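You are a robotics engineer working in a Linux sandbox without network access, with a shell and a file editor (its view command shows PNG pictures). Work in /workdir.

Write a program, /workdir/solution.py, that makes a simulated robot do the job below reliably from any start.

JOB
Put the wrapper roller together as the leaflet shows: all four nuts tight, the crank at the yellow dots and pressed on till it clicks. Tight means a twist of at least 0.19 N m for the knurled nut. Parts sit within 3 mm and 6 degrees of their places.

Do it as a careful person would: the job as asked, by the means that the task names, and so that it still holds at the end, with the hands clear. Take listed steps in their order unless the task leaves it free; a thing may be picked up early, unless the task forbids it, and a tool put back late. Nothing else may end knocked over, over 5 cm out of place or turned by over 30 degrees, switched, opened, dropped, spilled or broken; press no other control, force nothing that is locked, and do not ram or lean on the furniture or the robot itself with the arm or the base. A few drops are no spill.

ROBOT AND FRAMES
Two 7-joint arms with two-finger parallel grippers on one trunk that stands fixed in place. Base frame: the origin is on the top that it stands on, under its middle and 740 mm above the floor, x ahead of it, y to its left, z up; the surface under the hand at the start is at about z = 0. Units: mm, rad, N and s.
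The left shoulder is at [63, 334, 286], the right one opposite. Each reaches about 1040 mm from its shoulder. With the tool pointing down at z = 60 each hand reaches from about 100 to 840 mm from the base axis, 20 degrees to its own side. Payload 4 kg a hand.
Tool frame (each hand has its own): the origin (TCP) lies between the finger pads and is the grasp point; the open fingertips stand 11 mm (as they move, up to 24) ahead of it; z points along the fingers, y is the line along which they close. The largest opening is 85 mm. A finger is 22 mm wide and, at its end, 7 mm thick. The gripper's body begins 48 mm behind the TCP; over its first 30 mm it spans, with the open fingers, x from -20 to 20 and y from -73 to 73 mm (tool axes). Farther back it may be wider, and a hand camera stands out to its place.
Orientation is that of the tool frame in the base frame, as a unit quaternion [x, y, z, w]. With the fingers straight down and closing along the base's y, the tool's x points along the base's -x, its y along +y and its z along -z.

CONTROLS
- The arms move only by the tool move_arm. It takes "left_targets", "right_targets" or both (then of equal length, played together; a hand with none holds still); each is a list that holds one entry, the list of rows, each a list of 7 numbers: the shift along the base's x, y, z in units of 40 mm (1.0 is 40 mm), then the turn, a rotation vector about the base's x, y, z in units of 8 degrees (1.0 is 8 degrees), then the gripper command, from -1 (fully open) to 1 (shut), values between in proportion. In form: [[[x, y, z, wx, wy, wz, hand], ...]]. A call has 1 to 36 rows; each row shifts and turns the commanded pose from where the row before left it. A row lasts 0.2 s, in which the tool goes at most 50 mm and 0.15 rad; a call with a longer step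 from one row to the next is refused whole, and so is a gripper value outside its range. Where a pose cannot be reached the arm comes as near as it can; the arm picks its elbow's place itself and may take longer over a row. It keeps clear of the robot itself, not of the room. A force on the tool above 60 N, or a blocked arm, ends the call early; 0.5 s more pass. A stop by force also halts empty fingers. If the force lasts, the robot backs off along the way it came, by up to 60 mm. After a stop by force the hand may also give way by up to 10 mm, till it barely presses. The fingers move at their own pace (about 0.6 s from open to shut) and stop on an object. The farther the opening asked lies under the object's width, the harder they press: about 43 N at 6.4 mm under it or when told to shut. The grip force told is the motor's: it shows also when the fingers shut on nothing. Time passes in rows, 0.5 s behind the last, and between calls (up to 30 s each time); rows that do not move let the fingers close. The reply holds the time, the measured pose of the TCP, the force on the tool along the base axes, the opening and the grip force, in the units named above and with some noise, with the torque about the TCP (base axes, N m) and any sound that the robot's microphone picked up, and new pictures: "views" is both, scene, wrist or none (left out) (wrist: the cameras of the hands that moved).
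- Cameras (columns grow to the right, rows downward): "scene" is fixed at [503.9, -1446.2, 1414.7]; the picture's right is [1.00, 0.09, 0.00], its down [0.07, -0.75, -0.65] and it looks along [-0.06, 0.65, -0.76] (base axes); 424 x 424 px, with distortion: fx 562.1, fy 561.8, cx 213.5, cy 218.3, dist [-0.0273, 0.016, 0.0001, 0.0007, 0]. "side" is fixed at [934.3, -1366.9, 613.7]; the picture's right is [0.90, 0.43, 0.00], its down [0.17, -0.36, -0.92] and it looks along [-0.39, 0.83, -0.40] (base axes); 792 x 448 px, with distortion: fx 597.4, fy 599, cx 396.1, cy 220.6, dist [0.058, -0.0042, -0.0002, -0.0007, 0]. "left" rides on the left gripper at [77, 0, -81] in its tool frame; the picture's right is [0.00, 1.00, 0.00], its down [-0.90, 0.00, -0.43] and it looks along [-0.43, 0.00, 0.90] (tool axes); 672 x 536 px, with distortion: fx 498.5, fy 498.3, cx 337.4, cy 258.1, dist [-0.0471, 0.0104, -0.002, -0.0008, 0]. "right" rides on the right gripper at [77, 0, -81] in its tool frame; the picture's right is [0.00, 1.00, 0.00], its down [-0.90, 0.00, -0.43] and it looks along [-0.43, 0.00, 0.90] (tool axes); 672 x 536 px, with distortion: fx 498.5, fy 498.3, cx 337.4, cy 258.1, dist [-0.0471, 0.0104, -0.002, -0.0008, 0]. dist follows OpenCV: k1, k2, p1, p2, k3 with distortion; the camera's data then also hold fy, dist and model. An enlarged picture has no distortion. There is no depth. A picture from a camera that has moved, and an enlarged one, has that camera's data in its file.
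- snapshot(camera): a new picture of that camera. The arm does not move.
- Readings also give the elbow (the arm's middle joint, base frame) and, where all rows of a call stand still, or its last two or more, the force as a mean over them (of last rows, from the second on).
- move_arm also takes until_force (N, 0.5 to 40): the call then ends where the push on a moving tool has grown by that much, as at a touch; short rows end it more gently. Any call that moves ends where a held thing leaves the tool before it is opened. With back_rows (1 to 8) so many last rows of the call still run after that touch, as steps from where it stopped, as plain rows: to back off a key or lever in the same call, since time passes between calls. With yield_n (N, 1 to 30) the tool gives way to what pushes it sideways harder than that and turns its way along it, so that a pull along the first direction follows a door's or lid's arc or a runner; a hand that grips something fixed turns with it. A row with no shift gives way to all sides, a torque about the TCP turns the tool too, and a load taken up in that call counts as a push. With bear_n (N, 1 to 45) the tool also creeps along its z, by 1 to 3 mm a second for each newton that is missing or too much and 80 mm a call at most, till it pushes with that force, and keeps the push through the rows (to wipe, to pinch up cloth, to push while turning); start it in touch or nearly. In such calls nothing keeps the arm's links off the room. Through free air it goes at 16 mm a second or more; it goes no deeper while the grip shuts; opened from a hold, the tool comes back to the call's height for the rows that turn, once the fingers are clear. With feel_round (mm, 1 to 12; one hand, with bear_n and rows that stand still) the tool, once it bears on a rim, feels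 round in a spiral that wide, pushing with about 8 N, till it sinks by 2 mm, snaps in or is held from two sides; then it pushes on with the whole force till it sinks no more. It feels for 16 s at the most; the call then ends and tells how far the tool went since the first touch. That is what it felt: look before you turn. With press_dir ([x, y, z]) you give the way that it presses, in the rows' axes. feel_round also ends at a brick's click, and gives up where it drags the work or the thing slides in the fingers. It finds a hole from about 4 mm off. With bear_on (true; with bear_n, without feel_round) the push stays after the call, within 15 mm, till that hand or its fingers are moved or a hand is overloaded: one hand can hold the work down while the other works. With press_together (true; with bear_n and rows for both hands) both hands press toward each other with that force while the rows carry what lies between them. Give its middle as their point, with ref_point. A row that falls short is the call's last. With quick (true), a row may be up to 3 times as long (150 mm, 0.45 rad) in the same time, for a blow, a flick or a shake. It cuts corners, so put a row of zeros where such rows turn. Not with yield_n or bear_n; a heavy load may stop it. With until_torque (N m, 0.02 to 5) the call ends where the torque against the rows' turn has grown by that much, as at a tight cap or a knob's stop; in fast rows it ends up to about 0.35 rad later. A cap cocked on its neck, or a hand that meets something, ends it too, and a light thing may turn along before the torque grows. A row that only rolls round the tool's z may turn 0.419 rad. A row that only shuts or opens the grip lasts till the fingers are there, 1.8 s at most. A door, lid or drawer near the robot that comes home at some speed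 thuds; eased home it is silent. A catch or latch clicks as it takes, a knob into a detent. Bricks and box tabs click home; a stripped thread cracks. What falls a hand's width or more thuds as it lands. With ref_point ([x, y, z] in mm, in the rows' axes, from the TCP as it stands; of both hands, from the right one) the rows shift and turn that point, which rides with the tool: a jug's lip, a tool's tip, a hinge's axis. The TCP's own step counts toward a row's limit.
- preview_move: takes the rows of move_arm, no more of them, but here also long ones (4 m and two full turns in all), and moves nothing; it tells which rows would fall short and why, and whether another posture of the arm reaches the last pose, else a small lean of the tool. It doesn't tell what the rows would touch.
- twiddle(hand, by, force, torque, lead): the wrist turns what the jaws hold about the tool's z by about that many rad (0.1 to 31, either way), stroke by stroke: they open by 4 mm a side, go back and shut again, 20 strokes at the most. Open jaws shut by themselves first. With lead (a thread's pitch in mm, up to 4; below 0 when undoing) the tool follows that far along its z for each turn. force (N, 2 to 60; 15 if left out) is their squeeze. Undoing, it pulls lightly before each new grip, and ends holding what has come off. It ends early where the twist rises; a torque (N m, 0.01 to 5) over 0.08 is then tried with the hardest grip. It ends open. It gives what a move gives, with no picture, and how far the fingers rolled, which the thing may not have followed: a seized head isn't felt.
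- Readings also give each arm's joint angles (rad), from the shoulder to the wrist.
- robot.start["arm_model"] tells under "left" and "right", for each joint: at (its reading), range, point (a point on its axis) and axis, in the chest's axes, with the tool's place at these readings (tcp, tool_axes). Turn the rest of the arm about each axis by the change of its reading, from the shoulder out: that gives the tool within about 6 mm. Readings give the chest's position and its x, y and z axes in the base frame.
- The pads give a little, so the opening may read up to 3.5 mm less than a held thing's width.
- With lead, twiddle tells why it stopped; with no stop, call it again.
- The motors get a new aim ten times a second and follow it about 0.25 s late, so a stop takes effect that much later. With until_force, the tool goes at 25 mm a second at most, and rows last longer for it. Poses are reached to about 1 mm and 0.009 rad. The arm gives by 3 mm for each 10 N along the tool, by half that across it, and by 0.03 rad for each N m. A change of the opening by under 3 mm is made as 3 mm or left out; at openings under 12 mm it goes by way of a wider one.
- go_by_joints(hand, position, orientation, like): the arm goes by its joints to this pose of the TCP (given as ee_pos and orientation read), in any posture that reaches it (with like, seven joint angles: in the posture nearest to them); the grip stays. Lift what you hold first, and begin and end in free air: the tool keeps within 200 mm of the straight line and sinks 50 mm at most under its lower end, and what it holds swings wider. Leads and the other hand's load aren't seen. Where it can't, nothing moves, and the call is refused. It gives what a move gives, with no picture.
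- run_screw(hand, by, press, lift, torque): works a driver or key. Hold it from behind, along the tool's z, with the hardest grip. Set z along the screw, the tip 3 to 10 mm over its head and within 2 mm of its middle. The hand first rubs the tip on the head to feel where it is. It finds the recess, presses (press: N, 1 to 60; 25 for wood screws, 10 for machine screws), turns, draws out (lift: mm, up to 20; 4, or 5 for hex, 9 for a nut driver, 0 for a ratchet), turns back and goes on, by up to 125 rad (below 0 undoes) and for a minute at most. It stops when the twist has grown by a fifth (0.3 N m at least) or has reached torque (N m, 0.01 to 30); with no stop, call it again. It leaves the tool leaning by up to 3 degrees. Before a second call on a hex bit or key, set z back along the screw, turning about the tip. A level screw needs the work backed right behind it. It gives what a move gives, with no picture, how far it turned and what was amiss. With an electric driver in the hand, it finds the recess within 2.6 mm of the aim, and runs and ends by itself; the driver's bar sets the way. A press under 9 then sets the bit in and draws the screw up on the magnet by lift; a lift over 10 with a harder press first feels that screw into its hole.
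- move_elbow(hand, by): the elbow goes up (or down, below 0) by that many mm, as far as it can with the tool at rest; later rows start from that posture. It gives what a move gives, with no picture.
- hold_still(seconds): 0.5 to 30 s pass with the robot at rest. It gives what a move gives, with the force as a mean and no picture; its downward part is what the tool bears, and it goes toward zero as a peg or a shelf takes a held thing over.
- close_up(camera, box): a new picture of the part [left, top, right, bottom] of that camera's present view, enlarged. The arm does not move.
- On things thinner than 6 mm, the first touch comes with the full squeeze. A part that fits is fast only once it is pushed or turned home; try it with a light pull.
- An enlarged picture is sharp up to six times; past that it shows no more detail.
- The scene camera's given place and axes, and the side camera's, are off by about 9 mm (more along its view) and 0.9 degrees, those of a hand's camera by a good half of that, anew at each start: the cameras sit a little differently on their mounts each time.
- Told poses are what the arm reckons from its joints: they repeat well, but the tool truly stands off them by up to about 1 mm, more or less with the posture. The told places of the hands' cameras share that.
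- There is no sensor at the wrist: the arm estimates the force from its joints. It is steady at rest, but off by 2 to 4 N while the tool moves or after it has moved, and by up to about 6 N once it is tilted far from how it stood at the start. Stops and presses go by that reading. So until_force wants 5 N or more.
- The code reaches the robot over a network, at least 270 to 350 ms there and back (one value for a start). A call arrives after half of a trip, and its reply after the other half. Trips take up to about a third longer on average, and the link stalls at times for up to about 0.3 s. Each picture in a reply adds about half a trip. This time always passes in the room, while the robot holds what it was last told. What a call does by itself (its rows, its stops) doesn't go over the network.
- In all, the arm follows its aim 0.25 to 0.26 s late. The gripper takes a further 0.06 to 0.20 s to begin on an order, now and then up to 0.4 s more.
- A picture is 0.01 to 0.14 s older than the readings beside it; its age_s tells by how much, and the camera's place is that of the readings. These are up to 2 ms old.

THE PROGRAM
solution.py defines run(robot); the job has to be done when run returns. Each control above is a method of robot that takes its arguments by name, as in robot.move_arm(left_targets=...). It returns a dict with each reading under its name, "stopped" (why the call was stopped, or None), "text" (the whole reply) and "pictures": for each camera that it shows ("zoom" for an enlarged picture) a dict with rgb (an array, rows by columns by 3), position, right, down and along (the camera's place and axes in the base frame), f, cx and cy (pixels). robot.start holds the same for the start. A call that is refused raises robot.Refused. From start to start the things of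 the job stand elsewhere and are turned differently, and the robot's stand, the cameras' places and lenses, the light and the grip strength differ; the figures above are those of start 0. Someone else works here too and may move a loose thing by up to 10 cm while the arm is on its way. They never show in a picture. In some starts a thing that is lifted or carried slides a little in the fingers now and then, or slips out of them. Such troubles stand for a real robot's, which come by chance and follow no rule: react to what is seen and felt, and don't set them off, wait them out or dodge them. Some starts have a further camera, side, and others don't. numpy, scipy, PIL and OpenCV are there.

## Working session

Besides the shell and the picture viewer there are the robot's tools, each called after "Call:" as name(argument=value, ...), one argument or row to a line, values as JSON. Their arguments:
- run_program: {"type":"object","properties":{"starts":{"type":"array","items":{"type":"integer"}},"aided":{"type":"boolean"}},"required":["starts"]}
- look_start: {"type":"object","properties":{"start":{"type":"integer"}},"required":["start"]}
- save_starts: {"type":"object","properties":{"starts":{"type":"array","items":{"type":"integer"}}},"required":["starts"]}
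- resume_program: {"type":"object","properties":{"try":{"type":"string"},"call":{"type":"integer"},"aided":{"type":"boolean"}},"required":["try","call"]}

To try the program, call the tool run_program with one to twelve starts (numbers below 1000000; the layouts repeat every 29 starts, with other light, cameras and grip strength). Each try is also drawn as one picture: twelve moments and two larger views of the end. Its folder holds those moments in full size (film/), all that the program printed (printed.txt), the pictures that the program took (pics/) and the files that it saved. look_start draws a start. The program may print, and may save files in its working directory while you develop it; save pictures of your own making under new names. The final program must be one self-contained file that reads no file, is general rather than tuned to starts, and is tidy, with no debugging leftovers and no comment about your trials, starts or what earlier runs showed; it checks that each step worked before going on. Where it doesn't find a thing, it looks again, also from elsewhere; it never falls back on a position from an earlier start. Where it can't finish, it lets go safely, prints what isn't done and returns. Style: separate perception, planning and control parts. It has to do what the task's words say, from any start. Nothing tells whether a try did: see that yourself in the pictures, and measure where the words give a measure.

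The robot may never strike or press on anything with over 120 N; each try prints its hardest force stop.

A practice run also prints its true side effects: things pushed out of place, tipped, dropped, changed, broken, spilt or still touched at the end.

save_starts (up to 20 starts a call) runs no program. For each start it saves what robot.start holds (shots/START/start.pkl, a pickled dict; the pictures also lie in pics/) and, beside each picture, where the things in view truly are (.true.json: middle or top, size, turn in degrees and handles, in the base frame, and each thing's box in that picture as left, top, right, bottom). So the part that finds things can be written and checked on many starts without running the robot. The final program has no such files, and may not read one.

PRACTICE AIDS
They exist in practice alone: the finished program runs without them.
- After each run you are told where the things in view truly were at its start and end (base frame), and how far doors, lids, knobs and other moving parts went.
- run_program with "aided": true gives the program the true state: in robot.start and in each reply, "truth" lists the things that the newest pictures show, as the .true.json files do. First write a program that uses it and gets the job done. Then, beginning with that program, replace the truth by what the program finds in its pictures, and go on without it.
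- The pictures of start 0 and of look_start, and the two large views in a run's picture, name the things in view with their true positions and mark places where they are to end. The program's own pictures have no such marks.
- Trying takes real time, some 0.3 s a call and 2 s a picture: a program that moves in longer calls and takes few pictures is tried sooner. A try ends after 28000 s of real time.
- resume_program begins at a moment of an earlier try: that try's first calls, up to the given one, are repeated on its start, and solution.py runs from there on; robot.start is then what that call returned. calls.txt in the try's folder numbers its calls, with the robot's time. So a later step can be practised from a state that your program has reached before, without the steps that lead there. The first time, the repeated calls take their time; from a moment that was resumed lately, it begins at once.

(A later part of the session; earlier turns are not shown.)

Call:
run_program(
  starts=[61,62,63,64,65,66,67,68,69,70,71,72],
)

```text
start 61: the program ran to its end; ended at 1894 s after 729 calls; force stops 0; side effects: none; picture: runs/059_start61/film.png
truly, at the start (base frame, mm): side frame middle [232.0, -142.0, 44.0], turned -41.0 degrees; bridge bar middle [235.0, -16.0, 6.0], turned -76.0 degrees; bearing block middle [221.0, -367.0, 17.0], turned 21.0 degrees; bearing block middle [94.0, -178.0, 17.0], turned 47.0 degrees; dough ramp middle [308.0, 57.0, 29.0], turned 136.0 degrees; side frame middle [447.0, -418.0, 44.0], turned -75.0 degrees; bridge bar middle [399.0, -515.0, 6.0], turned -142.0 degrees; bearing block middle [601.0, -247.0, 17.0], turned 76.0 degrees; bearing block middle [623.0, -373.0, 17.0], turned 86.0 degrees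; dough ramp middle [530.0, -368.0, 29.0], turned -50.0 degrees; drive roller middle [458.0, -151.0, 29.0], turned 45.0 degrees; pressure roller middle [500.0, -94.0, 29.0], turned 45.0 degrees; knurled nut middle [137.0, 49.0, 7.0], turned 128.0 degrees; knurled nut middle [458.0, -506.0, 7.0], turned -114.0 degrees; knurled nut middle [606.0, -478.0, 7.0], turned -59.0 degrees; crank middle [735.0, -285.0, 10.0], turned 45.0 degrees
truly, at the end (base frame, mm): side frame middle [297.0, -183.0, 58.0], turned -45.0 degrees; bridge bar middle [297.0, -183.0, 108.0], turned -45.0 degrees; bearing block middle [296.0, -183.0, 52.0], turned -45.0 degrees; bearing block middle [418.0, -304.0, 52.0], turned -45.0 degrees; dough ramp middle [396.0, -205.0, 43.0], turned 135.0 degrees; side frame middle [417.0, -304.0, 58.0], turned -45.0 degrees; bridge bar middle [416.0, -304.0, 108.0], turned -45.0 degrees; bearing block middle [417.0, -304.0, 85.0], turned 135.0 degrees; bearing block middle [296.0, -183.0, 85.0], turned 135.0 degrees; dough ramp middle [318.0, -283.0, 43.0], turned -45.0 degrees; drive roller middle [361.0, -247.0, 62.0], turned -135.0 degrees; pressure roller middle [353.0, -240.0, 95.0], turned 44.0 degrees; knurled nut middle [318.0, -163.0, 121.0], turned -152.0 degrees; knurled nut middle [276.0, -205.0, 121.0], turned 57.0 degrees; knurled nut middle [396.0, -325.0, 121.0], turned 164.0 degrees; knurled nut middle [438.0, -283.0, 121.0], turned -129.0 degrees
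The wrapper roller is put together.

start 62: the program ran to its end; ended at 1771 s after 659 calls; force stops 0; side effects: none; picture: runs/059_start62/film.png
truly, at the start (base frame, mm): side frame middle [245.0, -152.0, 44.0], turned -53.0 degrees; bridge bar middle [305.0, 52.0, 6.0], turned -168.0 degrees; bearing block middle [200.0, -278.0, 17.0], turned 80.0 degrees; bearing block middle [167.0, -84.0, 17.0], turned -2.0 degrees; dough ramp middle [281.0, -17.0, 29.0], turned -44.0 degrees; side frame middle [495.0, -389.0, 44.0], turned -45.0 degrees; bridge bar middle [486.0, -305.0, 6.0], turned -51.0 degrees; bearing block middle [327.0, -410.0, 17.0], turned 67.0 degrees; bearing block middle [577.0, -315.0, 17.0], turned -132.0 degrees; dough ramp middle [704.0, -400.0, 29.0], turned -134.0 degrees; drive roller middle [448.0, -143.0, 29.0], turned 51.0 degrees; pressure roller middle [484.0, -83.0, 29.0], turned 51.0 degrees; knurled nut middle [114.0, -172.0, 7.0], turned 79.0 degrees; knurled nut middle [240.0, -89.0, 7.0], turned -118.0 degrees; knurled nut middle [476.0, -473.0, 7.0], turned 27.0 degrees; knurled nut middle [485.0, -546.0, 7.0], turned -100.0 degrees
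truly, at the end (base frame, mm): side frame middle [298.0, -184.0, 58.0], turned -45.0 degrees; bridge bar middle [298.0, -184.0, 108.0], turned 135.0 degrees; bearing block middle [297.0, -183.0, 85.0], turned 135.0 degrees; bearing block middle [297.0, -183.0, 52.0], turned -45.0 degrees; dough ramp middle [318.0, -283.0, 43.0], turned -45.0 degrees; side frame middle [417.0, -304.0, 58.0], turned -45.0 degrees; bridge bar middle [417.0, -304.0, 108.0], turned 135.0 degrees; bearing block middle [417.0, -304.0, 85.0], turned 135.0 degrees; bearing block middle [417.0, -304.0, 52.0], turned -45.0 degrees; dough ramp middle [396.0, -204.0, 43.0], turned 135.0 degrees; drive roller middle [362.0, -248.0, 62.0], turned -135.0 degrees; pressure roller middle [354.0, -240.0, 95.0], turned 45.0 degrees; knurled nut middle [318.0, -163.0, 121.0], turned -1.0 degrees; knurled nut middle [276.0, -205.0, 121.0], turned -147.0 degrees; knurled nut middle [396.0, -325.0, 121.0], turned -61.0 degrees; knurled nut middle [438.0, -283.0, 121.0], turned -167.0 degrees
The wrapper roller is put together.

start 63: the program ran to its end; ended at 2156 s after 881 calls; force stops 0; side effects: none; picture: runs/059_start63/film.png
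truly, at the start (base frame, mm): side frame middle [228.0, -135.0, 44.0], turned -47.0 degrees; bridge bar middle [83.0, -208.0, 6.0], turned -127.0 degrees; bearing block middle [137.0, -280.0, 17.0], turned -6.0 degrees; bearing block middle [204.0, -30.0, 17.0], turned 148.0 degrees; dough ramp middle [287.0, -6.0, 29.0], turned -41.0 degrees; side frame middle [458.0, -415.0, 44.0], turned -54.0 degrees; bridge bar middle [332.0, -412.0, 6.0], turned -128.0 degrees; bearing block middle [595.0, -255.0, 17.0], turned 43.0 degrees; bearing block middle [760.0, -272.0, 17.0], turned 140.0 degrees; dough ramp middle [563.0, -343.0, 29.0], turned -25.0 degrees; drive roller middle [449.0, -136.0, 29.0], turned 44.0 degrees; pressure roller middle [492.0, -80.0, 29.0], turned 44.0 degrees; knurled nut middle [3.0, -211.0, 7.0], turned 158.0 degrees; knurled nut middle [194.0, 129.0, 7.0], turned -52.0 degrees; knurled nut middle [461.0, -598.0, 7.0], turned -149.0 degrees; knurled nut middle [526.0, -455.0, 7.0], turned -16.0 degrees
truly, at the end (base frame, mm): side frame middle [298.0, -183.0, 58.0], turned -45.0 degrees; bridge bar middle [297.0, -183.0, 108.0], turned 135.0 degrees; bearing block middle [297.0, -183.0, 85.0], turned -45.0 degrees; bearing block middle [297.0, -183.0, 52.0], turned 135.0 degrees; dough ramp middle [319.0, -283.0, 43.0], turned -45.0 degrees; side frame middle [417.0, -304.0, 58.0], turned -45.0 degrees; bridge bar middle [418.0, -304.0, 108.0], turned -45.0 degrees; bearing block middle [417.0, -303.0, 52.0], turned -45.0 degrees; bearing block middle [418.0, -304.0, 85.0], turned 135.0 degrees; dough ramp middle [397.0, -205.0, 43.0], turned 135.0 degrees; drive roller middle [362.0, -247.0, 62.0], turned -135.0 degrees; pressure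 roller middle [354.0, -241.0, 95.0], turned 45.0 degrees; knurled nut middle [276.0, -205.0, 121.0], turned -141.0 degrees; knurled nut middle [438.0, -283.0, 121.0], turned -134.0 degrees; knurled nut middle [396.0, -325.0, 121.0], turned -91.0 degrees; crank middle [454.0, -340.0, 40.0], turned -135.0 degrees
The wrapper roller is put together.

start 64: the program ran to its end; ended at 2145 s after 819 calls; force stops 0; side effects: none; picture: runs/059_start64/film.png
truly, at the start (base frame, mm): side frame middle [220.0, -189.0, 44.0], turned -38.0 degrees; bridge bar middle [174.0, -114.0, 6.0], turned -47.0 degrees; bearing block middle [68.0, -211.0, 17.0], turned -110.0 degrees; bearing block middle [93.0, -16.0, 17.0], turned 153.0 degrees; dough ramp middle [322.0, 4.0, 29.0], turned 179.0 degrees; side frame middle [445.0, -403.0, 44.0], turned -77.0 degrees; bridge bar middle [538.0, -476.0, 6.0], turned -106.0 degrees; bearing block middle [189.0, -280.0, 17.0], turned 65.0 degrees; bearing block middle [686.0, -417.0, 17.0], turned 136.0 degrees; dough ramp middle [580.0, -296.0, 29.0], turned -129.0 degrees; drive roller middle [458.0, -151.0, 29.0], turned 45.0 degrees; pressure roller middle [500.0, -94.0, 29.0], turned 45.0 degrees; knurled nut middle [129.0, -190.0, 7.0], turned -147.0 degrees; knurled nut middle [172.0, 0.0, 7.0], turned -103.0 degrees; knurled nut middle [430.0, -644.0, 7.0], turned 35.0 degrees; knurled nut middle [643.0, -450.0, 7.0], turned 23.0 degrees
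truly, at the end (base frame, mm): side frame middle [297.0, -183.0, 58.0], turned -45.0 degrees; bridge bar middle [297.0, -183.0, 108.0], turned -45.0 degrees; bearing block middle [418.0, -304.0, 52.0], turned 135.0 degrees; bearing block middle [296.0, -183.0, 52.0], turned -45.0 degrees; dough ramp middle [318.0, -283.0, 43.0], turned -45.0 degrees; side frame middle [418.0, -304.0, 58.0], turned -45.0 degrees; bridge bar middle [416.0, -304.0, 108.0], turned -45.0 degrees; bearing block middle [297.0, -182.0, 85.0], turned 135.0 degrees; bearing block middle [418.0, -304.0, 85.0], turned -45.0 degrees; dough ramp middle [396.0, -205.0, 43.0], turned 135.0 degrees; drive roller middle [362.0, -248.0, 62.0], turned -135.0 degrees; pressure roller middle [353.0, -240.0, 95.0], turned 45.0 degrees; knurled nut middle [318.0, -162.0, 121.0], turned 133.0 degrees; knurled nut middle [276.0, -205.0, 121.0], turned -21.0 degrees; knurled nut middle [396.0, -325.0, 121.0], turned -13.0 degrees; knurled nut middle [438.0, -283.0, 121.0], turned -19.0 degrees
The wrapper roller is put together.

start 65: the program ran to its end; ended at 1976 s after 736 calls; force stops 0; side effects: none; picture: runs/059_start65/film.png
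truly, at the start (base frame, mm): side frame middle [195.0, -123.0, 44.0], turned -62.0 degrees; bridge bar middle [190.0, -320.0, 6.0], turned 21.0 degrees; bearing block middle [360.0, -23.0, 17.0], turned 26.0 degrees; bearing block middle [176.0, -59.0, 17.0], turned 40.0 degrees; dough ramp middle [200.0, 115.0, 29.0], turned 108.0 degrees; side frame middle [408.0, -384.0, 44.0], turned -45.0 degrees; bridge bar middle [574.0, -581.0, 6.0], turned -164.0 degrees; bearing block middle [413.0, -443.0, 17.0], turned 44.0 degrees; bearing block middle [493.0, -364.0, 17.0], turned -106.0 degrees; dough ramp middle [583.0, -279.0, 29.0], turned -125.0 degrees; drive roller middle [457.0, -149.0, 29.0], turned 45.0 degrees; pressure roller middle [499.0, -92.0, 29.0], turned 45.0 degrees; knurled nut middle [91.0, -226.0, 7.0], turned 89.0 degrees; knurled nut middle [112.0, 38.0, 7.0], turned 87.0 degrees; knurled nut middle [556.0, -419.0, 7.0], turned 90.0 degrees; knurled nut middle [534.0, -512.0, 7.0], turned 29.0 degrees
truly, at the end (base frame, mm): side frame middle [297.0, -183.0, 58.0], turned -45.0 degrees; bridge bar middle [297.0, -184.0, 108.0], turned 133.0 degrees; bearing block middle [297.0, -183.0, 52.0], turned -45.0 degrees; bearing block middle [297.0, -183.0, 85.0], turned -45.0 degrees; dough ramp middle [319.0, -283.0, 43.0], turned -45.0 degrees; side frame middle [418.0, -304.0, 58.0], turned 135.0 degrees; bridge bar middle [417.0, -305.0, 108.0], turned -45.0 degrees; bearing block middle [418.0, -304.0, 85.0], turned 135.0 degrees; bearing block middle [418.0, -305.0, 52.0], turned -45.0 degrees; dough ramp middle [396.0, -205.0, 43.0], turned 135.0 degrees; drive roller middle [362.0, -248.0, 62.0], turned -135.0 degrees; pressure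 roller middle [354.0, -240.0, 95.0], turned 45.0 degrees; knurled nut middle [318.0, -163.0, 121.0], turned 21.0 degrees; knurled nut middle [276.0, -205.0, 121.0], turned -76.0 degrees; knurled nut middle [396.0, -325.0, 121.0], turned 20.0 degrees; knurled nut middle [438.0, -283.0, 121.0], turned -107.0 degrees
The wrapper roller is put together.

start 66: the program ran to its end; ended at 2023 s after 786 calls; force stops 0; side effects: none; picture: runs/059_start66/film.png
truly, at the start (base frame, mm): side frame middle [210.0, -183.0, 44.0], turned -44.0 degrees; bridge bar middle [244.0, -100.0, 6.0], turned -147.0 degrees; bearing block middle [148.0, -174.0, 17.0], turned 141.0 degrees; bearing block middle [107.0, -15.0, 17.0], turned -131.0 degrees; dough ramp middle [305.0, 20.0, 29.0], turned 173.0 degrees; side frame middle [328.0, -423.0, 44.0], turned -82.0 degrees; bridge bar middle [373.0, -623.0, 6.0], turned 30.0 degrees; bearing block middle [457.0, -357.0, 17.0], turned 171.0 degrees; bearing block middle [331.0, -541.0, 17.0], turned -31.0 degrees; dough ramp middle [626.0, -371.0, 29.0], turned 155.0 degrees; drive roller middle [475.0, -168.0, 29.0], turned 41.0 degrees; pressure roller middle [520.0, -114.0, 29.0], turned 41.0 degrees; knurled nut middle [88.0, -194.0, 7.0], turned 136.0 degrees; knurled nut middle [99.0, -146.0, 7.0], turned -51.0 degrees; knurled nut middle [439.0, -566.0, 7.0], turned 114.0 degrees; knurled nut middle [546.0, -499.0, 7.0], turned 7.0 degrees
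truly, at the end (base frame, mm): side frame middle [296.0, -184.0, 58.0], turned -45.0 degrees; bridge bar middle [297.0, -184.0, 108.0], turned 135.0 degrees; bearing block middle [417.0, -304.0, 52.0], turned -45.0 degrees; bearing block middle [296.0, -183.0, 52.0], turned 135.0 degrees; dough ramp middle [319.0, -283.0, 43.0], turned -45.0 degrees; side frame middle [417.0, -304.0, 58.0], turned -45.0 degrees; bridge bar middle [417.0, -304.0, 108.0], turned 135.0 degrees; bearing block middle [417.0, -304.0, 85.0], turned 135.0 degrees; bearing block middle [296.0, -183.0, 85.0], turned 135.0 degrees; dough ramp middle [396.0, -205.0, 43.0], turned 135.0 degrees; drive roller middle [361.0, -248.0, 62.0], turned -135.0 degrees; pressure roller middle [354.0, -240.0, 95.0], turned 46.0 degrees; knurled nut middle [318.0, -163.0, 121.0], turned 55.0 degrees; knurled nut middle [276.0, -205.0, 121.0], turned -129.0 degrees; knurled nut middle [396.0, -325.0, 121.0], turned 134.0 degrees; knurled nut middle [438.0, -283.0, 121.0], turned -68.0 degrees
The wrapper roller is put together.

start 67: the program ran to its end; ended at 2102 s after 808 calls; force stops 0; side effects: none; picture: runs/059_start67/film.png
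truly, at the start (base frame, mm): side frame middle [235.0, -148.0, 44.0], turned -56.0 degrees; bridge bar middle [298.0, -28.0, 6.0], turned -150.0 degrees; bearing block middle [172.0, -310.0, 17.0], turned 29.0 degrees; bearing block middle [42.0, -105.0, 17.0], turned 117.0 degrees; dough ramp middle [62.0, -208.0, 29.0], turned 43.0 degrees; side frame middle [416.0, -461.0, 44.0], turned -25.0 degrees; bridge bar middle [750.0, -279.0, 6.0], turned -119.0 degrees; bearing block middle [506.0, -600.0, 17.0], turned 112.0 degrees; bearing block middle [318.0, -520.0, 17.0], turned 118.0 degrees; dough ramp middle [552.0, -312.0, 29.0], turned 58.0 degrees; drive roller middle [414.0, -188.0, 29.0], turned 47.0 degrees; pressure roller middle [454.0, -130.0, 29.0], turned 47.0 degrees; knurled nut middle [167.0, -124.0, 7.0], turned -101.0 degrees; knurled nut middle [220.0, 3.0, 7.0], turned -173.0 degrees; knurled nut middle [288.0, -616.0, 7.0], turned -62.0 degrees; knurled nut middle [619.0, -489.0, 7.0], turned 43.0 degrees
truly, at the end (base frame, mm): side frame middle [262.0, -219.0, 58.0], turned -45.0 degrees; bridge bar middle [262.0, -218.0, 108.0], turned -45.0 degrees; bearing block middle [382.0, -340.0, 52.0], turned -45.0 degrees; bearing block middle [262.0, -218.0, 85.0], turned -45.0 degrees; dough ramp middle [361.0, -240.0, 43.0], turned 135.0 degrees; side frame middle [381.0, -340.0, 58.0], turned -45.0 degrees; bridge bar middle [382.0, -340.0, 108.0], turned -45.0 degrees; bearing block middle [262.0, -218.0, 52.0], turned 135.0 degrees; bearing block middle [381.0, -340.0, 85.0], turned -45.0 degrees; dough ramp middle [283.0, -319.0, 43.0], turned -45.0 degrees; drive roller middle [327.0, -284.0, 62.0], turned -135.0 degrees; pressure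 roller middle [319.0, -276.0, 95.0], turned 45.0 degrees; knurled nut middle [283.0, -198.0, 121.0], turned -178.0 degrees; knurled nut middle [240.0, -240.0, 121.0], turned 88.0 degrees; knurled nut middle [403.0, -318.0, 121.0], turned -154.0 degrees; knurled nut middle [361.0, -361.0, 121.0], turned 38.0 degrees
The wrapper roller is put together.

start 68: the program ran to its end; ended at 1912 s after 707 calls; force stops 0; side effects: none; picture: runs/059_start68/film.png
truly, at the start (base frame, mm): side frame middle [229.0, -301.0, 44.0], turned -40.0 degrees; bridge bar middle [54.0, -429.0, 6.0], turned -35.0 degrees; bearing block middle [320.0, -210.0, 17.0], turned 151.0 degrees; bearing block middle [219.0, -142.0, 17.0], turned -30.0 degrees; dough ramp middle [196.0, -488.0, 29.0], turned 100.0 degrees; side frame middle [389.0, -537.0, 44.0], turned -46.0 degrees; bridge bar middle [525.0, -577.0, 6.0], turned 35.0 degrees; bearing block middle [611.0, -420.0, 17.0], turned 77.0 degrees; bearing block middle [355.0, -729.0, 17.0], turned -9.0 degrees; dough ramp middle [527.0, -486.0, 29.0], turned -37.0 degrees; drive roller middle [449.0, -298.0, 29.0], turned 44.0 degrees; pressure roller middle [492.0, -242.0, 29.0], turned 44.0 degrees; knurled nut middle [170.0, -247.0, 7.0], turned 67.0 degrees; knurled nut middle [231.0, -214.0, 7.0], turned 115.0 degrees; knurled nut middle [505.0, -623.0, 7.0], turned -29.0 degrees; knurled nut middle [599.0, -612.0, 7.0], turned -148.0 degrees
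truly, at the end (base frame, mm): side frame middle [297.0, -325.0, 58.0], turned -45.0 degrees; bridge bar middle [297.0, -326.0, 108.0], turned 135.0 degrees; bearing block middle [297.0, -325.0, 52.0], turned 135.0 degrees; bearing block middle [297.0, -325.0, 85.0], turned -45.0 degrees; dough ramp middle [396.0, -347.0, 43.0], turned 135.0 degrees; side frame middle [417.0, -446.0, 58.0], turned 135.0 degrees; bridge bar middle [416.0, -446.0, 108.0], turned -45.0 degrees; bearing block middle [417.0, -446.0, 85.0], turned -45.0 degrees; bearing block middle [417.0, -446.0, 52.0], turned 135.0 degrees; dough ramp middle [318.0, -424.0, 43.0], turned -45.0 degrees; drive roller middle [362.0, -390.0, 62.0], turned -135.0 degrees; pressure roller middle [354.0, -382.0, 95.0], turned 45.0 degrees; knurled nut middle [318.0, -304.0, 121.0], turned -21.0 degrees; knurled nut middle [276.0, -346.0, 121.0], turned 28.0 degrees; knurled nut middle [396.0, -467.0, 121.0], turned -107.0 degrees; knurled nut middle [438.0, -425.0, 121.0], turned 130.0 degrees
The wrapper roller is put together.

start 69: the program ran to its end; ended at 2091 s after 819 calls; force stops 0; side effects: none; picture: runs/059_start69/film.png
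truly, at the start (base frame, mm): side frame middle [176.0, -287.0, 44.0], turned -33.0 degrees; bridge bar middle [303.0, -477.0, 6.0], turned -89.0 degrees; bearing block middle [87.0, -72.0, 17.0], turned 138.0 degrees; bearing block middle [151.0, -42.0, 17.0], turned 61.0 degrees; dough ramp middle [261.0, -8.0, 29.0], turned -54.0 degrees; side frame middle [377.0, -509.0, 44.0], turned -39.0 degrees; bridge bar middle [759.0, -440.0, 6.0], turned -152.0 degrees; bearing block middle [573.0, -514.0, 17.0], turned -2.0 degrees; bearing block middle [269.0, -571.0, 17.0], turned 100.0 degrees; dough ramp middle [606.0, -427.0, 29.0], turned 112.0 degrees; drive roller middle [474.0, -246.0, 29.0], turned 38.0 degrees; pressure roller middle [523.0, -194.0, 29.0], turned 38.0 degrees; knurled nut middle [130.0, -253.0, 7.0], turned 68.0 degrees; knurled nut middle [168.0, 90.0, 7.0], turned 56.0 degrees; knurled nut middle [533.0, -629.0, 7.0], turned -38.0 degrees; knurled nut middle [512.0, -482.0, 7.0], turned -87.0 degrees
truly, at the end (base frame, mm): side frame middle [298.0, -254.0, 58.0], turned -45.0 degrees; bridge bar middle [297.0, -255.0, 108.0], turned -45.0 degrees; bearing block middle [297.0, -254.0, 85.0], turned 135.0 degrees; bearing block middle [297.0, -254.0, 52.0], turned 135.0 degrees; dough ramp middle [319.0, -354.0, 43.0], turned -45.0 degrees; side frame middle [418.0, -375.0, 58.0], turned 135.0 degrees; bridge bar middle [418.0, -375.0, 108.0], turned 135.0 degrees; bearing block middle [418.0, -375.0, 85.0], turned -45.0 degrees; bearing block middle [418.0, -375.0, 52.0], turned -45.0 degrees; dough ramp middle [396.0, -276.0, 43.0], turned 135.0 degrees; drive roller middle [363.0, -319.0, 62.0], turned -135.0 degrees; pressure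 roller middle [353.0, -310.0, 95.0], turned 45.0 degrees; knurled nut middle [318.0, -233.0, 121.0], turned -2.0 degrees; knurled nut middle [276.0, -276.0, 121.0], turned -18.0 degrees; knurled nut middle [396.0, -396.0, 121.0], turned -132.0 degrees; knurled nut middle [438.0, -354.0, 121.0], turned -159.0 degrees
The wrapper roller is put together.

start 70: the program ran to its end; ended at 2206 s after 880 calls; force stops 0; side effects: none; picture: runs/059_start70/film.png
truly, at the start (base frame, mm): side frame middle [190.0, -175.0, 44.0], turned -28.0 degrees; bridge bar middle [203.0, -376.0, 6.0], turned -53.0 degrees; bearing block middle [267.0, -117.0, 17.0], turned -86.0 degrees; bearing block middle [220.0, -65.0, 17.0], turned -171.0 degrees; dough ramp middle [244.0, 40.0, 29.0], turned -36.0 degrees; side frame middle [370.0, -420.0, 44.0], turned -54.0 degrees; bridge bar middle [516.0, -394.0, 6.0], turned -177.0 degrees; bearing block middle [480.0, -459.0, 17.0], turned -3.0 degrees; bearing block middle [286.0, -431.0, 17.0], turned -36.0 degrees; dough ramp middle [618.0, -347.0, 29.0], turned 146.0 degrees; drive roller middle [464.0, -165.0, 29.0], turned 42.0 degrees; pressure roller middle [509.0, -110.0, 29.0], turned 42.0 degrees; knurled nut middle [98.0, -37.0, 7.0], turned -177.0 degrees; knurled nut middle [130.0, -96.0, 7.0], turned -169.0 degrees; knurled nut middle [461.0, -529.0, 7.0], turned -39.0 degrees; knurled nut middle [616.0, -472.0, 7.0], turned -21.0 degrees
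truly, at the end (base frame, mm): side frame middle [297.0, -184.0, 58.0], turned -45.0 degrees; bridge bar middle [296.0, -184.0, 108.0], turned -45.0 degrees; bearing block middle [297.0, -184.0, 85.0], turned 135.0 degrees; bearing block middle [297.0, -184.0, 52.0], turned 135.0 degrees; dough ramp middle [318.0, -283.0, 43.0], turned -45.0 degrees; side frame middle [417.0, -305.0, 58.0], turned -45.0 degrees; bridge bar middle [417.0, -305.0, 108.0], turned -45.0 degrees; bearing block middle [417.0, -305.0, 85.0], turned 135.0 degrees; bearing block middle [417.0, -304.0, 52.0], turned 135.0 degrees; dough ramp middle [396.0, -205.0, 43.0], turned 135.0 degrees; drive roller middle [362.0, -248.0, 62.0], turned -135.0 degrees; pressure roller middle [354.0, -241.0, 95.0], turned 46.0 degrees; knurled nut middle [318.0, -163.0, 121.0], turned 104.0 degrees; knurled nut middle [276.0, -205.0, 121.0], turned 97.0 degrees; knurled nut middle [438.0, -283.0, 121.0], turned -67.0 degrees; knurled nut middle [396.0, -325.0, 121.0], turned -100.0 degrees
The wrapper roller is put together.

start 71: the program ran to its end; ended at 1833 s after 704 calls; force stops 0; side effects: none; picture: runs/059_start71/film.png
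truly, at the start (base frame, mm): side frame middle [267.0, -126.0, 44.0], turned -25.0 degrees; bridge bar middle [211.0, -110.0, 6.0], turned -47.0 degrees; bearing block middle [213.0, -289.0, 17.0], turned 86.0 degrees; bearing block middle [310.0, -44.0, 17.0], turned 1.0 degrees; dough ramp middle [249.0, 63.0, 29.0], turned -173.0 degrees; side frame middle [395.0, -426.0, 44.0], turned -56.0 degrees; bridge bar middle [719.0, -435.0, 6.0], turned 13.0 degrees; bearing block middle [649.0, -390.0, 17.0], turned 51.0 degrees; bearing block middle [754.0, -272.0, 17.0], turned 62.0 degrees; dough ramp middle [611.0, -267.0, 29.0], turned -149.0 degrees; drive roller middle [451.0, -147.0, 29.0], turned 40.0 degrees; pressure roller middle [498.0, -94.0, 29.0], turned 40.0 degrees; knurled nut middle [159.0, -220.0, 7.0], turned 141.0 degrees; knurled nut middle [75.0, -114.0, 7.0], turned 85.0 degrees; knurled nut middle [514.0, -527.0, 7.0], turned 100.0 degrees; knurled nut middle [578.0, -494.0, 7.0], turned 69.0 degrees
truly, at the end (base frame, mm): side frame middle [298.0, -183.0, 58.0], turned -45.0 degrees; bridge bar middle [297.0, -184.0, 108.0], turned -45.0 degrees; bearing block middle [297.0, -183.0, 85.0], turned 135.0 degrees; bearing block middle [297.0, -183.0, 52.0], turned -45.0 degrees; dough ramp middle [318.0, -283.0, 43.0], turned -45.0 degrees; side frame middle [417.0, -304.0, 58.0], turned -45.0 degrees; bridge bar middle [417.0, -304.0, 108.0], turned 135.0 degrees; bearing block middle [417.0, -304.0, 52.0], turned 135.0 degrees; bearing block middle [417.0, -303.0, 85.0], turned 135.0 degrees; dough ramp middle [396.0, -205.0, 43.0], turned 135.0 degrees; drive roller middle [362.0, -247.0, 62.0], turned -135.0 degrees; pressure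 roller middle [354.0, -241.0, 95.0], turned 45.0 degrees; knurled nut middle [318.0, -163.0, 121.0], turned 53.0 degrees; knurled nut middle [276.0, -205.0, 121.0], turned 28.0 degrees; knurled nut middle [396.0, -326.0, 121.0], turned 18.0 degrees; knurled nut middle [438.0, -283.0, 121.0], turned 12.0 degrees
The wrapper roller is put together.

start 72: the program ran to its end; ended at 2067 s after 802 calls; force stops 0; side effects: none; picture: runs/059_start72/film.png
truly, at the start (base frame, mm): side frame middle [242.0, -205.0, 44.0], turned -37.0 degrees; bridge bar middle [154.0, -54.0, 6.0], turned 149.0 degrees; bearing block middle [234.0, -433.0, 17.0], turned -11.0 degrees; bearing block middle [100.0, -147.0, 17.0], turned -104.0 degrees; dough ramp middle [337.0, -82.0, 29.0], turned -154.0 degrees; side frame middle [450.0, -496.0, 44.0], turned -51.0 degrees; bridge bar middle [344.0, -520.0, 6.0], turned 122.0 degrees; bearing block middle [406.0, -580.0, 17.0], turned 55.0 degrees; bearing block middle [745.0, -340.0, 17.0], turned -141.0 degrees; dough ramp middle [605.0, -426.0, 29.0], turned -63.0 degrees; drive roller middle [458.0, -222.0, 29.0], turned 45.0 degrees; pressure roller middle [500.0, -165.0, 29.0], turned 45.0 degrees; knurled nut middle [118.0, -218.0, 7.0], turned -21.0 degrees; knurled nut middle [33.0, -119.0, 7.0], turned 18.0 degrees; knurled nut middle [415.0, -643.0, 7.0], turned 60.0 degrees; knurled nut middle [552.0, -502.0, 7.0], turned 103.0 degrees
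truly, at the end (base frame, mm): side frame middle [297.0, -254.0, 58.0], turned -45.0 degrees; bridge bar middle [297.0, -254.0, 108.0], turned 135.0 degrees; bearing block middle [418.0, -375.0, 52.0], turned -45.0 degrees; bearing block middle [296.0, -254.0, 52.0], turned 135.0 degrees; dough ramp middle [396.0, -276.0, 43.0], turned 135.0 degrees; side frame middle [418.0, -375.0, 58.0], turned -45.0 degrees; bridge bar middle [416.0, -375.0, 108.0], turned -44.0 degrees; bearing block middle [297.0, -254.0, 85.0], turned 135.0 degrees; bearing block middle [418.0, -375.0, 85.0], turned 135.0 degrees; dough ramp middle [318.0, -354.0, 43.0], turned -45.0 degrees; drive roller middle [362.0, -319.0, 62.0], turned -135.0 degrees; pressure roller middle [355.0, -312.0, 95.0], turned 45.0 degrees; knurled nut middle [276.0, -276.0, 121.0], turned -92.0 degrees; knurled nut middle [318.0, -233.0, 121.0], turned -78.0 degrees; knurled nut middle [438.0, -354.0, 121.0], turned 62.0 degrees; knurled nut middle [396.0, -396.0, 121.0], turned 8.0 degrees
The wrapper roller is put together.
```

```bash
cd /workdir && ls runs/059_start63 runs/059_start63/film && ls runs/059_start63/pics | tail -8 && for s in $(seq 61 72); do echo "== $s: $(cat runs/059_start$s/printed.txt | tr '\n' '|')  left:$(grep -ci 'left the tool\|leaves the tool\|slipped' runs/059_start$s/calls.txt) thud:$(grep -ci thud runs/059_start$s/calls.txt) click:$(grep -ci click runs/059_start$s/calls.txt)"; done; head -5 runs/059_start63/calls.txt; tail -25 runs/059_start63/calls.txt
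```

```text
runs/059_start63:
calls.txt
film
film.png
pics
printed.txt
solution.py

runs/059_start63/film:
00_0s.png
01_49s.png
02_104s.png
03_166s.png
04_307s.png
05_474s.png
06_652s.png
07_892s.png
08_1158s.png
09_1487s.png
10_1814s.png
11_2156s.png
896_right.json
896_right.png
925_right.json
925_right.png
938_right.json
938_right.png
940_right.json
940_right.png
== 61: The wrapper roller is put together.|  left:0 thud:0 click:0
== 62: The wrapper roller is put together.|  left:0 thud:0 click:0
== 63: The wrapper roller is put together.|  left:0 thud:0 click:0
== 64: The wrapper roller is put together.|  left:0 thud:0 click:0
== 65: The wrapper roller is put together.|  left:0 thud:0 click:0
== 66: The wrapper roller is put together.|  left:0 thud:0 click:0
== 67: The wrapper roller is put together.|  left:0 thud:0 click:0
== 68: The wrapper roller is put together.|  left:0 thud:0 click:0
== 69: The wrapper roller is put together.|  left:0 thud:0 click:0
== 70: The wrapper roller is put together.|  left:0 thud:0 click:0
== 71: The wrapper roller is put together.|  left:0 thud:0 click:0
== 72: The wrapper roller is put together.|  left:0 thud:0 click:0
1 0.9 s move_arm
2 2.2 s move_arm
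3 6.0 s go_by_joints
4 6.5 s preview_move
5 10.1 s move_arm
857 2109.8 s move_arm
858 2111.2 s move_arm
859 2113.7 s move_arm
860 2117.5 s hold_still
861 2118.8 s hold_still
862 2119.1 s snapshot
863 2121.2 s move_arm
864 2121.6 s preview_move
865 2124.6 s move_arm
866 2128.0 s move_arm
867 2129.4 s move_arm
868 2130.8 s move_arm
869 2132.2 s move_arm
870 2133.4 s move_arm
871 2134.7 s move_arm
872 2137.1 s move_arm
873 2140.9 s hold_still
874 2142.2 s hold_still
875 2142.5 s snapshot
876 2144.6 s hold_still
877 2144.9 s snapshot
878 2149.8 s move_arm
879 2151.1 s move_arm
880 2152.9 s move_arm
881 2156.3 s go_by_joints
```

View /workdir/runs/059_start63/film.png

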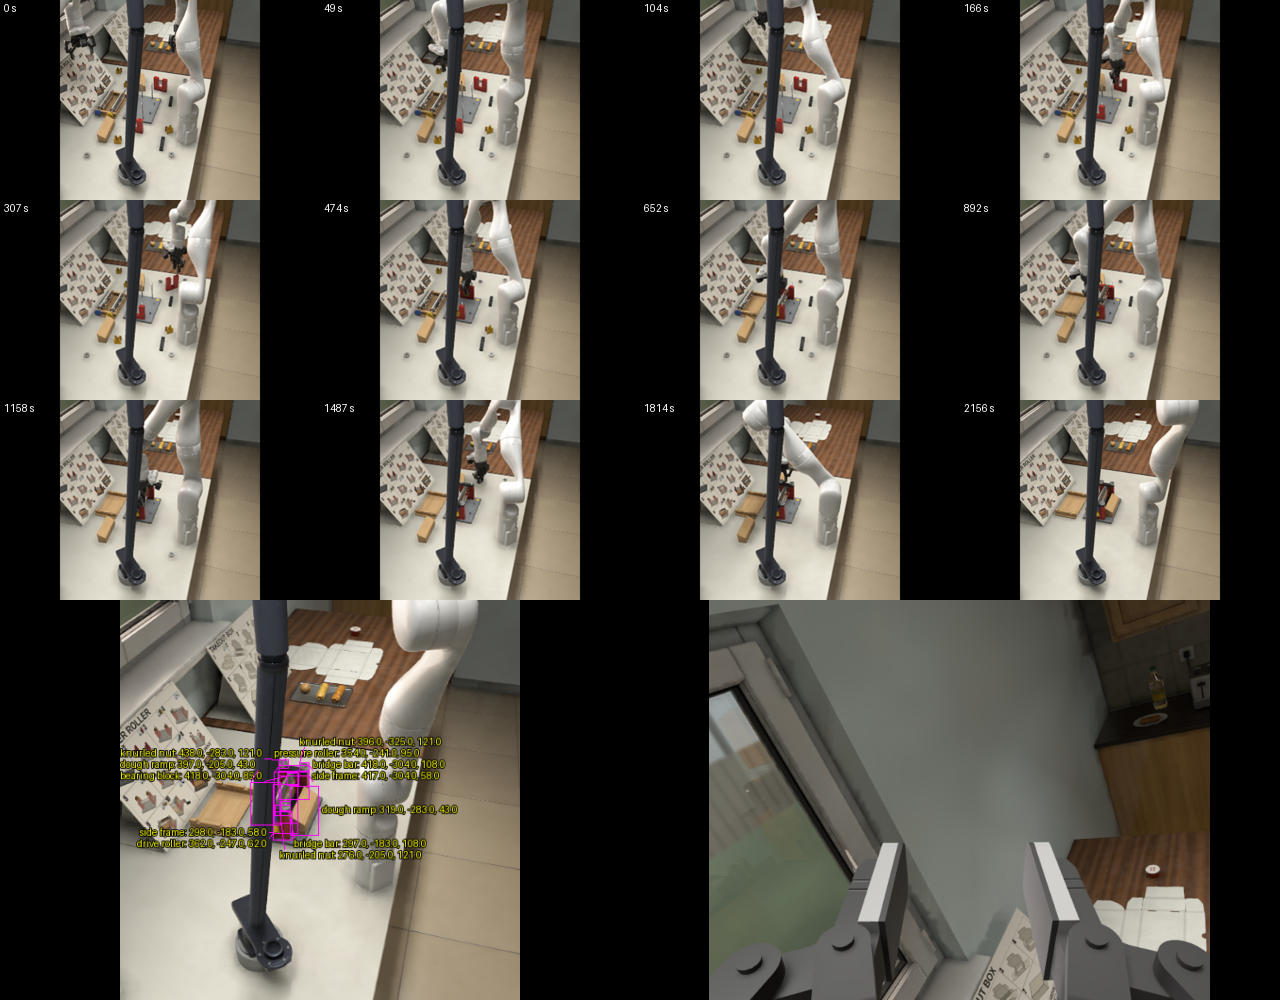

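```bash
cd /workdir && for s in $(seq 61 72); do echo "$s: $(ls runs/059_start$s/pics/*.png | wc -l) $(ls runs/059_start$s/pics/*.png | sort -V | tail -4 | xargs -n1 basename | tr '\n' ' ')"; done; cat runs/059_start63/pics/940_right.json | head -40
cat > v1.py <<'E'
import cv2, glob, re, numpy as np, json
def pics(s):
    return sorted(glob.glob(f'runs/059_start{s}/pics/*_right.png'), key=lambda p:int(re.findall(r'(\d+)_right',p)[0]))
tiles=[]
for s in range(61,73):
    im=cv2.imread(pics(s)[-1]); im=cv2.resize(im,(448,357))
    cv2.putText(im,str(s),(5,25),0,0.9,(0,0,255),2); tiles.append(im)
cv2.imwrite('final_last.png',np.vstack([np.hstack(tiles[i:i+3]) for i in range(0,12,3)]))
E
python3 v1.py
```

```text
61: 97 742_right.png 774_right.png 787_right.png 789_right.png 
62: 89 672_right.png 699_right.png 713_right.png 715_right.png 
63: 109 896_right.png 925_right.png 938_right.png 940_right.png 
64: 108 829_right.png 861_right.png 876_right.png 878_right.png 
65: 99 750_right.png 778_right.png 791_right.png 793_right.png 
66: 109 798_right.png 827_right.png 842_right.png 844_right.png 
67: 110 821_right.png 852_right.png 866_right.png 868_right.png 
68: 96 735_right.png 750_right.png 762_right.png 764_right.png 
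69: 112 838_right.png 864_right.png 879_right.png 881_right.png 
70: 118 898_right.png 925_right.png 938_right.png 940_right.png 
71: 98 719_right.png 749_right.png 761_right.png 763_right.png 
72: 108 818_right.png 847_right.png 861_right.png 863_right.png 
{"position": [538.0, -424.8, 141.9], "right": [-0.7051, -0.7091, -0.0062], "down": [-0.5801, 0.5718, 0.58], "along": [-0.4077, 0.4126, -0.8146], "f": 498.5, "cx": 337.4, "cy": 258.1, "fy": 498.3, "dist": [-0.0471, 0.0104, -0.002, -0.0008, 0], "model": "radial", "age_s": 0.051}
```

View /workdir/final_last.png

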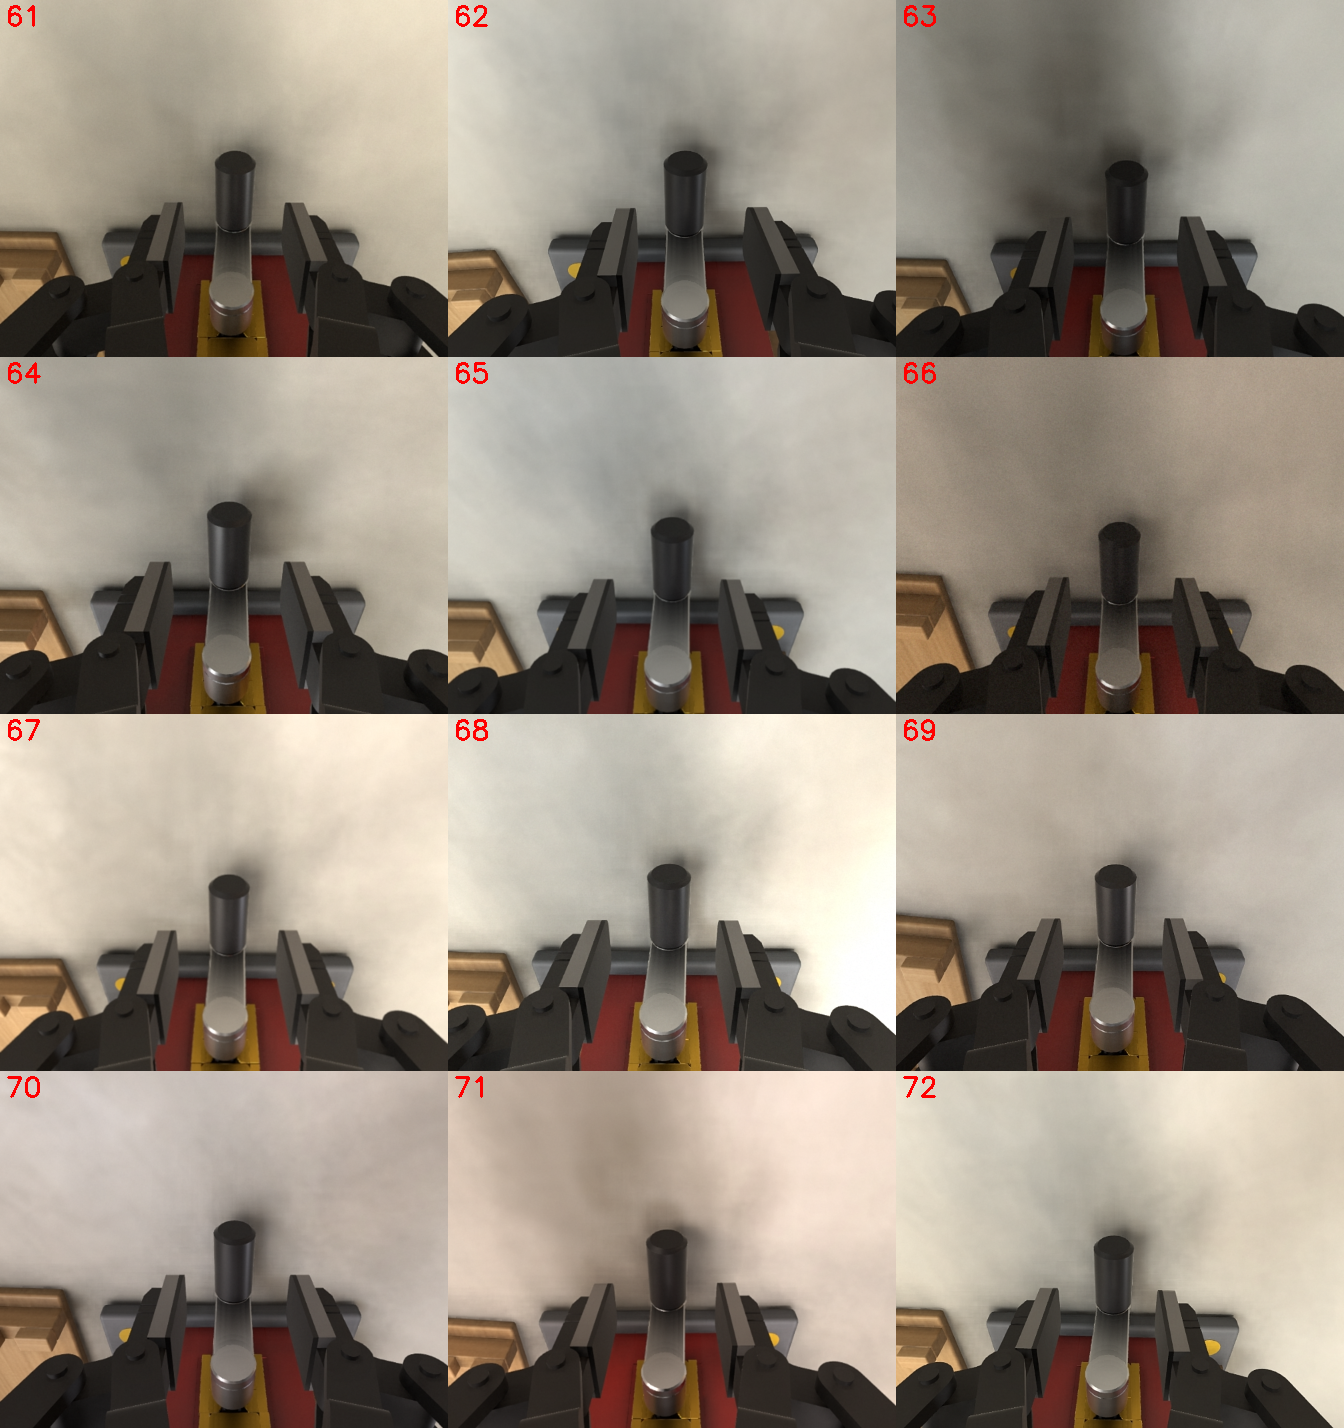

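```bash
cd /workdir && grep -n "click\|TIGHT\|torque\|Slipped\|class .*Exception\|class .*Error\|class .*(.*)" solution.py | head -70; echo; sed -n '/^class Job/,$p' solution.py | tail -175
```

```text
1770:class Setback(Exception):
1774:class Lost(Setback):
1879:    def screw(self, angle, torque):
1881:        stopped = self._call("twiddle", hand=self.side, by=angle, force=15, torque=torque, lead=THREAD_PITCH)
1917:    TIGHT, TIGHT_ENOUGH = 0.28, 0.22
2223:        """Press the held crank on till it clicks, and draw the roller back to its middle; gives whether it clicked."""
2229:            if "snap" not in arm.heard and "click" not in arm.heard:
2232:        if "snap" not in arm.heard and "click" not in arm.heard:
2265:                                       self.TIGHT if rolled < expected + 6 else self.TIGHT_ENOUGH)
2267:            tight = "torque asked" in stopped and rolled > expected - 7

        sureness, body = self.make_out(views, kind, spot, guesses)
        if 0.45 < sureness <= 1 and norm((body.centre - spot)[:2]) > 60 and world.on_bench(body.centre):
            sureness, body = self.make_out(self.look_round(body.centre), kind, body.centre, [body])
        if sureness <= 1 and "drive roller" in world.fitted and norm((spot - world.plate.centre)[:2]) < 130:
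            sureness, body = self.make_out(self.look_under(), kind, world.plate.centre, guesses)
        if sureness > 1 and not world.is_mirage(body):
            shift, tilt = misplacement(body, seat)
            guided &= norm(shift[:2]) < 3 and tilt < 6 * DEG
            if guided and kind == "nut" and abs(shift[2] - THREAD_LENGTH) < 3:
                hand.run_down(step)
            elif guided and kind != "nut" and abs(shift[2]) < 2.5:
                world.fitted[step.name] = body.at(seat)
            else:
                world.loose.append(body)
        return views

    def rummage(self, centre, radius, step, views=()):
        """Look over the table for parts that may lie any way up, and make sure of each from several sides."""
        known = self.world.loose_but()
        self.survey(centre, radius, views, all_rests=True)
        for body in self.world.loose_but(*known):
            self.world.loose.remove(body)
            self.examine(body.kind, body.centre, step, [body])

    def search(self, lost, step):
        """Look for a part about where it was lost."""
        kind, spot = lost.body.kind, lost.body.centre * (1, 1, 0)
        self.last_seen[kind] = spot
        self.hand.clear_off()
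        views = self.examine(kind, spot, step, [lost.body]) if lost.fallen else []
        if self.world.missing():
            self.use(self.right)
            if lost.fallen:
                self.rummage(spot, 260, step, views)
            else:
                self.survey(spot, 160)
                if kind in self.world.missing():
                    self.examine(kind, spot, step, [lost.body])

    def hunt(self, step):
        """Look everywhere for the part that a step needs."""
        world, middle = self.world, self.world.plate.centre * (1, 1, 0)
        self.use(self.right)
        self.rummage(middle, 620, step)
        spot = self.last_seen.get(step.kind, middle)
        for place_to_look in [spot, middle, *circle(spot, Z, 180, 6)[0]]:
            if step.kind not in world.missing():
                return
            if world.on_bench(place_to_look):
                self.examine(step.kind, place_to_look, step)

    def fit_one(self, step, parts, taker):
        """Take one of some parts straight to its seat; gives False if none lies well."""
        plans = [(taker.planner.direct(body, step, self.world.bodies(body)), body) for body in parts]
        plans = [(*plan, body) for plan, body in plans if plan]
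        if plans:
            _, grasp, body = min(plans, key=lambda plan: plan[0])
            self.use(taker)
            taker.pick(body, grasp)
            taker.insert(step)
        return bool(plans)

    def move_one(self, step, parts, taker, shunned=()):
        """Set one of some parts down where it lies better for a step (if any); gives False if there is no way."""
        for body, hand in itertools.product(parts, (self.right, self.left)):
            plan = hand.planner.relay(body, step, taker.planner, shunned)
            if plan:
                self.use(hand)
                hand.pick(body, plan[0])
                hand.put_down(*plan[1])
                return True
        return False

    def free_one(self, parts):
        """Make room about one of some parts: move a neighbour, or shove it; gives False if there is no way."""
        for body in parts:
            if self.move_one(None, self.right.planner.blockers(body), self.right, [body]):
                return True
        for body, hand in itertools.product(parts, (self.right, self.left)):
            plan = hand.planner.shove(body)
            if plan:
                self.use(hand)
                hand.shove(body, *plan)
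        return False

    def attempt(self, step):
        """Fit a part for a step, or else move something so that one can be fitted.

        Parts that have fallen onto the work come first, then those that need not be carried across it.
        """
        world = self.world
        parts = [body for body in world.loose if body.kind == step.kind]
        strays = [body for body in parts if world.on_plate(body)]
        far = [body for body in parts
               if body not in strays and place(inverse(world.plate.pose), body.centre)[0] * step.seat[0, 3] < 0]
        for group in (strays, [body for body in parts if body not in strays + far], far):
            for taker in (hand for hand in (self.right, self.left) if group and hand.planner.serves(step)):
                if self.fit_one(step, group, taker) or self.move_one(step, group, taker):
                    return
            if group is strays and self.move_one(None, group, self.right) or self.free_one(group):
                return
        world.loose.remove(parts[0])
        world.mirages.append(parts[0].centre)
        raise Lost("can't be gripped where it lies", parts[0])

    def set_aside(self):
        """Put down whatever the hand still holds."""
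        hand = self.hand
        if hand.load:
            held, part = hand.load.at(hand.arm.tool @ hand.load.pose), PARTS[hand.load.kind]
            for release in sorted(releases(held.kind, hand.grasp), key=lambda way: (part.tier(way.rest), way.cost)):
                put = hand.planner.shelf(held, hand.grasp, release, hand.planner, lambda put: True)
                if put:
                    return hand.put_down(*put)
        hand.lay_down()

    def prepare(self):
        """Find the workplace and the parts; what fails here is begun anew once."""
        world = self.world
        self.left.park()
        try:
            views = self.find_workplace()
        except MISHAPS as mishap:
            world.room, world.plate = world.room[:1], None
            views = self.find_workplace()
        for _ in range(2):
            with contextlib.suppress(*MISHAPS):
                if world.missing():
                    self.survey(world.plate.centre * (1, 1, 0), 620, views)
            views = []

    def do(self, step):
        """Do one step, recovering from what goes wrong on the way."""
        world, clue, reason, hunts = self.world, None, "", 2
        for _ in range(40):
            try:
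                self.set_aside()
                at_hand = any(body.kind == step.kind for body in world.loose)
                if clue:
                    lost, clue = clue, None
                    self.search(lost, step)
                elif step.kind in world.missing() and hunts > at_hand:
                    hunts -= 1
                    self.hunt(step)
                elif at_hand:
                    self.attempt(step)
                else:
                    reason = f"no {step.kind} was found"
            except Lost as lost:
                clue, reason = lost, lost
            except MISHAPS as mishap:
                reason = mishap
            if step.name in world.fitted:
                return
        raise Setback(reason)

    def stand_down(self):
        """Put down whatever is still held, and take the hand clear of the work."""
        for action in (self.set_aside, self.hand.lay_down, self.hand.clear_off, self.hand.park):
            with contextlib.suppress(*MISHAPS):
                action()


def run(robot):
    job = Job(robot)
    try:
        job.prepare()
        for step in STEPS:
            job.do(step)
    except MISHAPS as reason:
        print(f"Stopped: {reason}.")
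    finally:
        job.stand_down()
        undone = [step.name for step in STEPS if step.name not in job.world.fitted]
        print(f"Not done: {', '.join(undone)}." if undone else "The wrapper roller is put together.")
```

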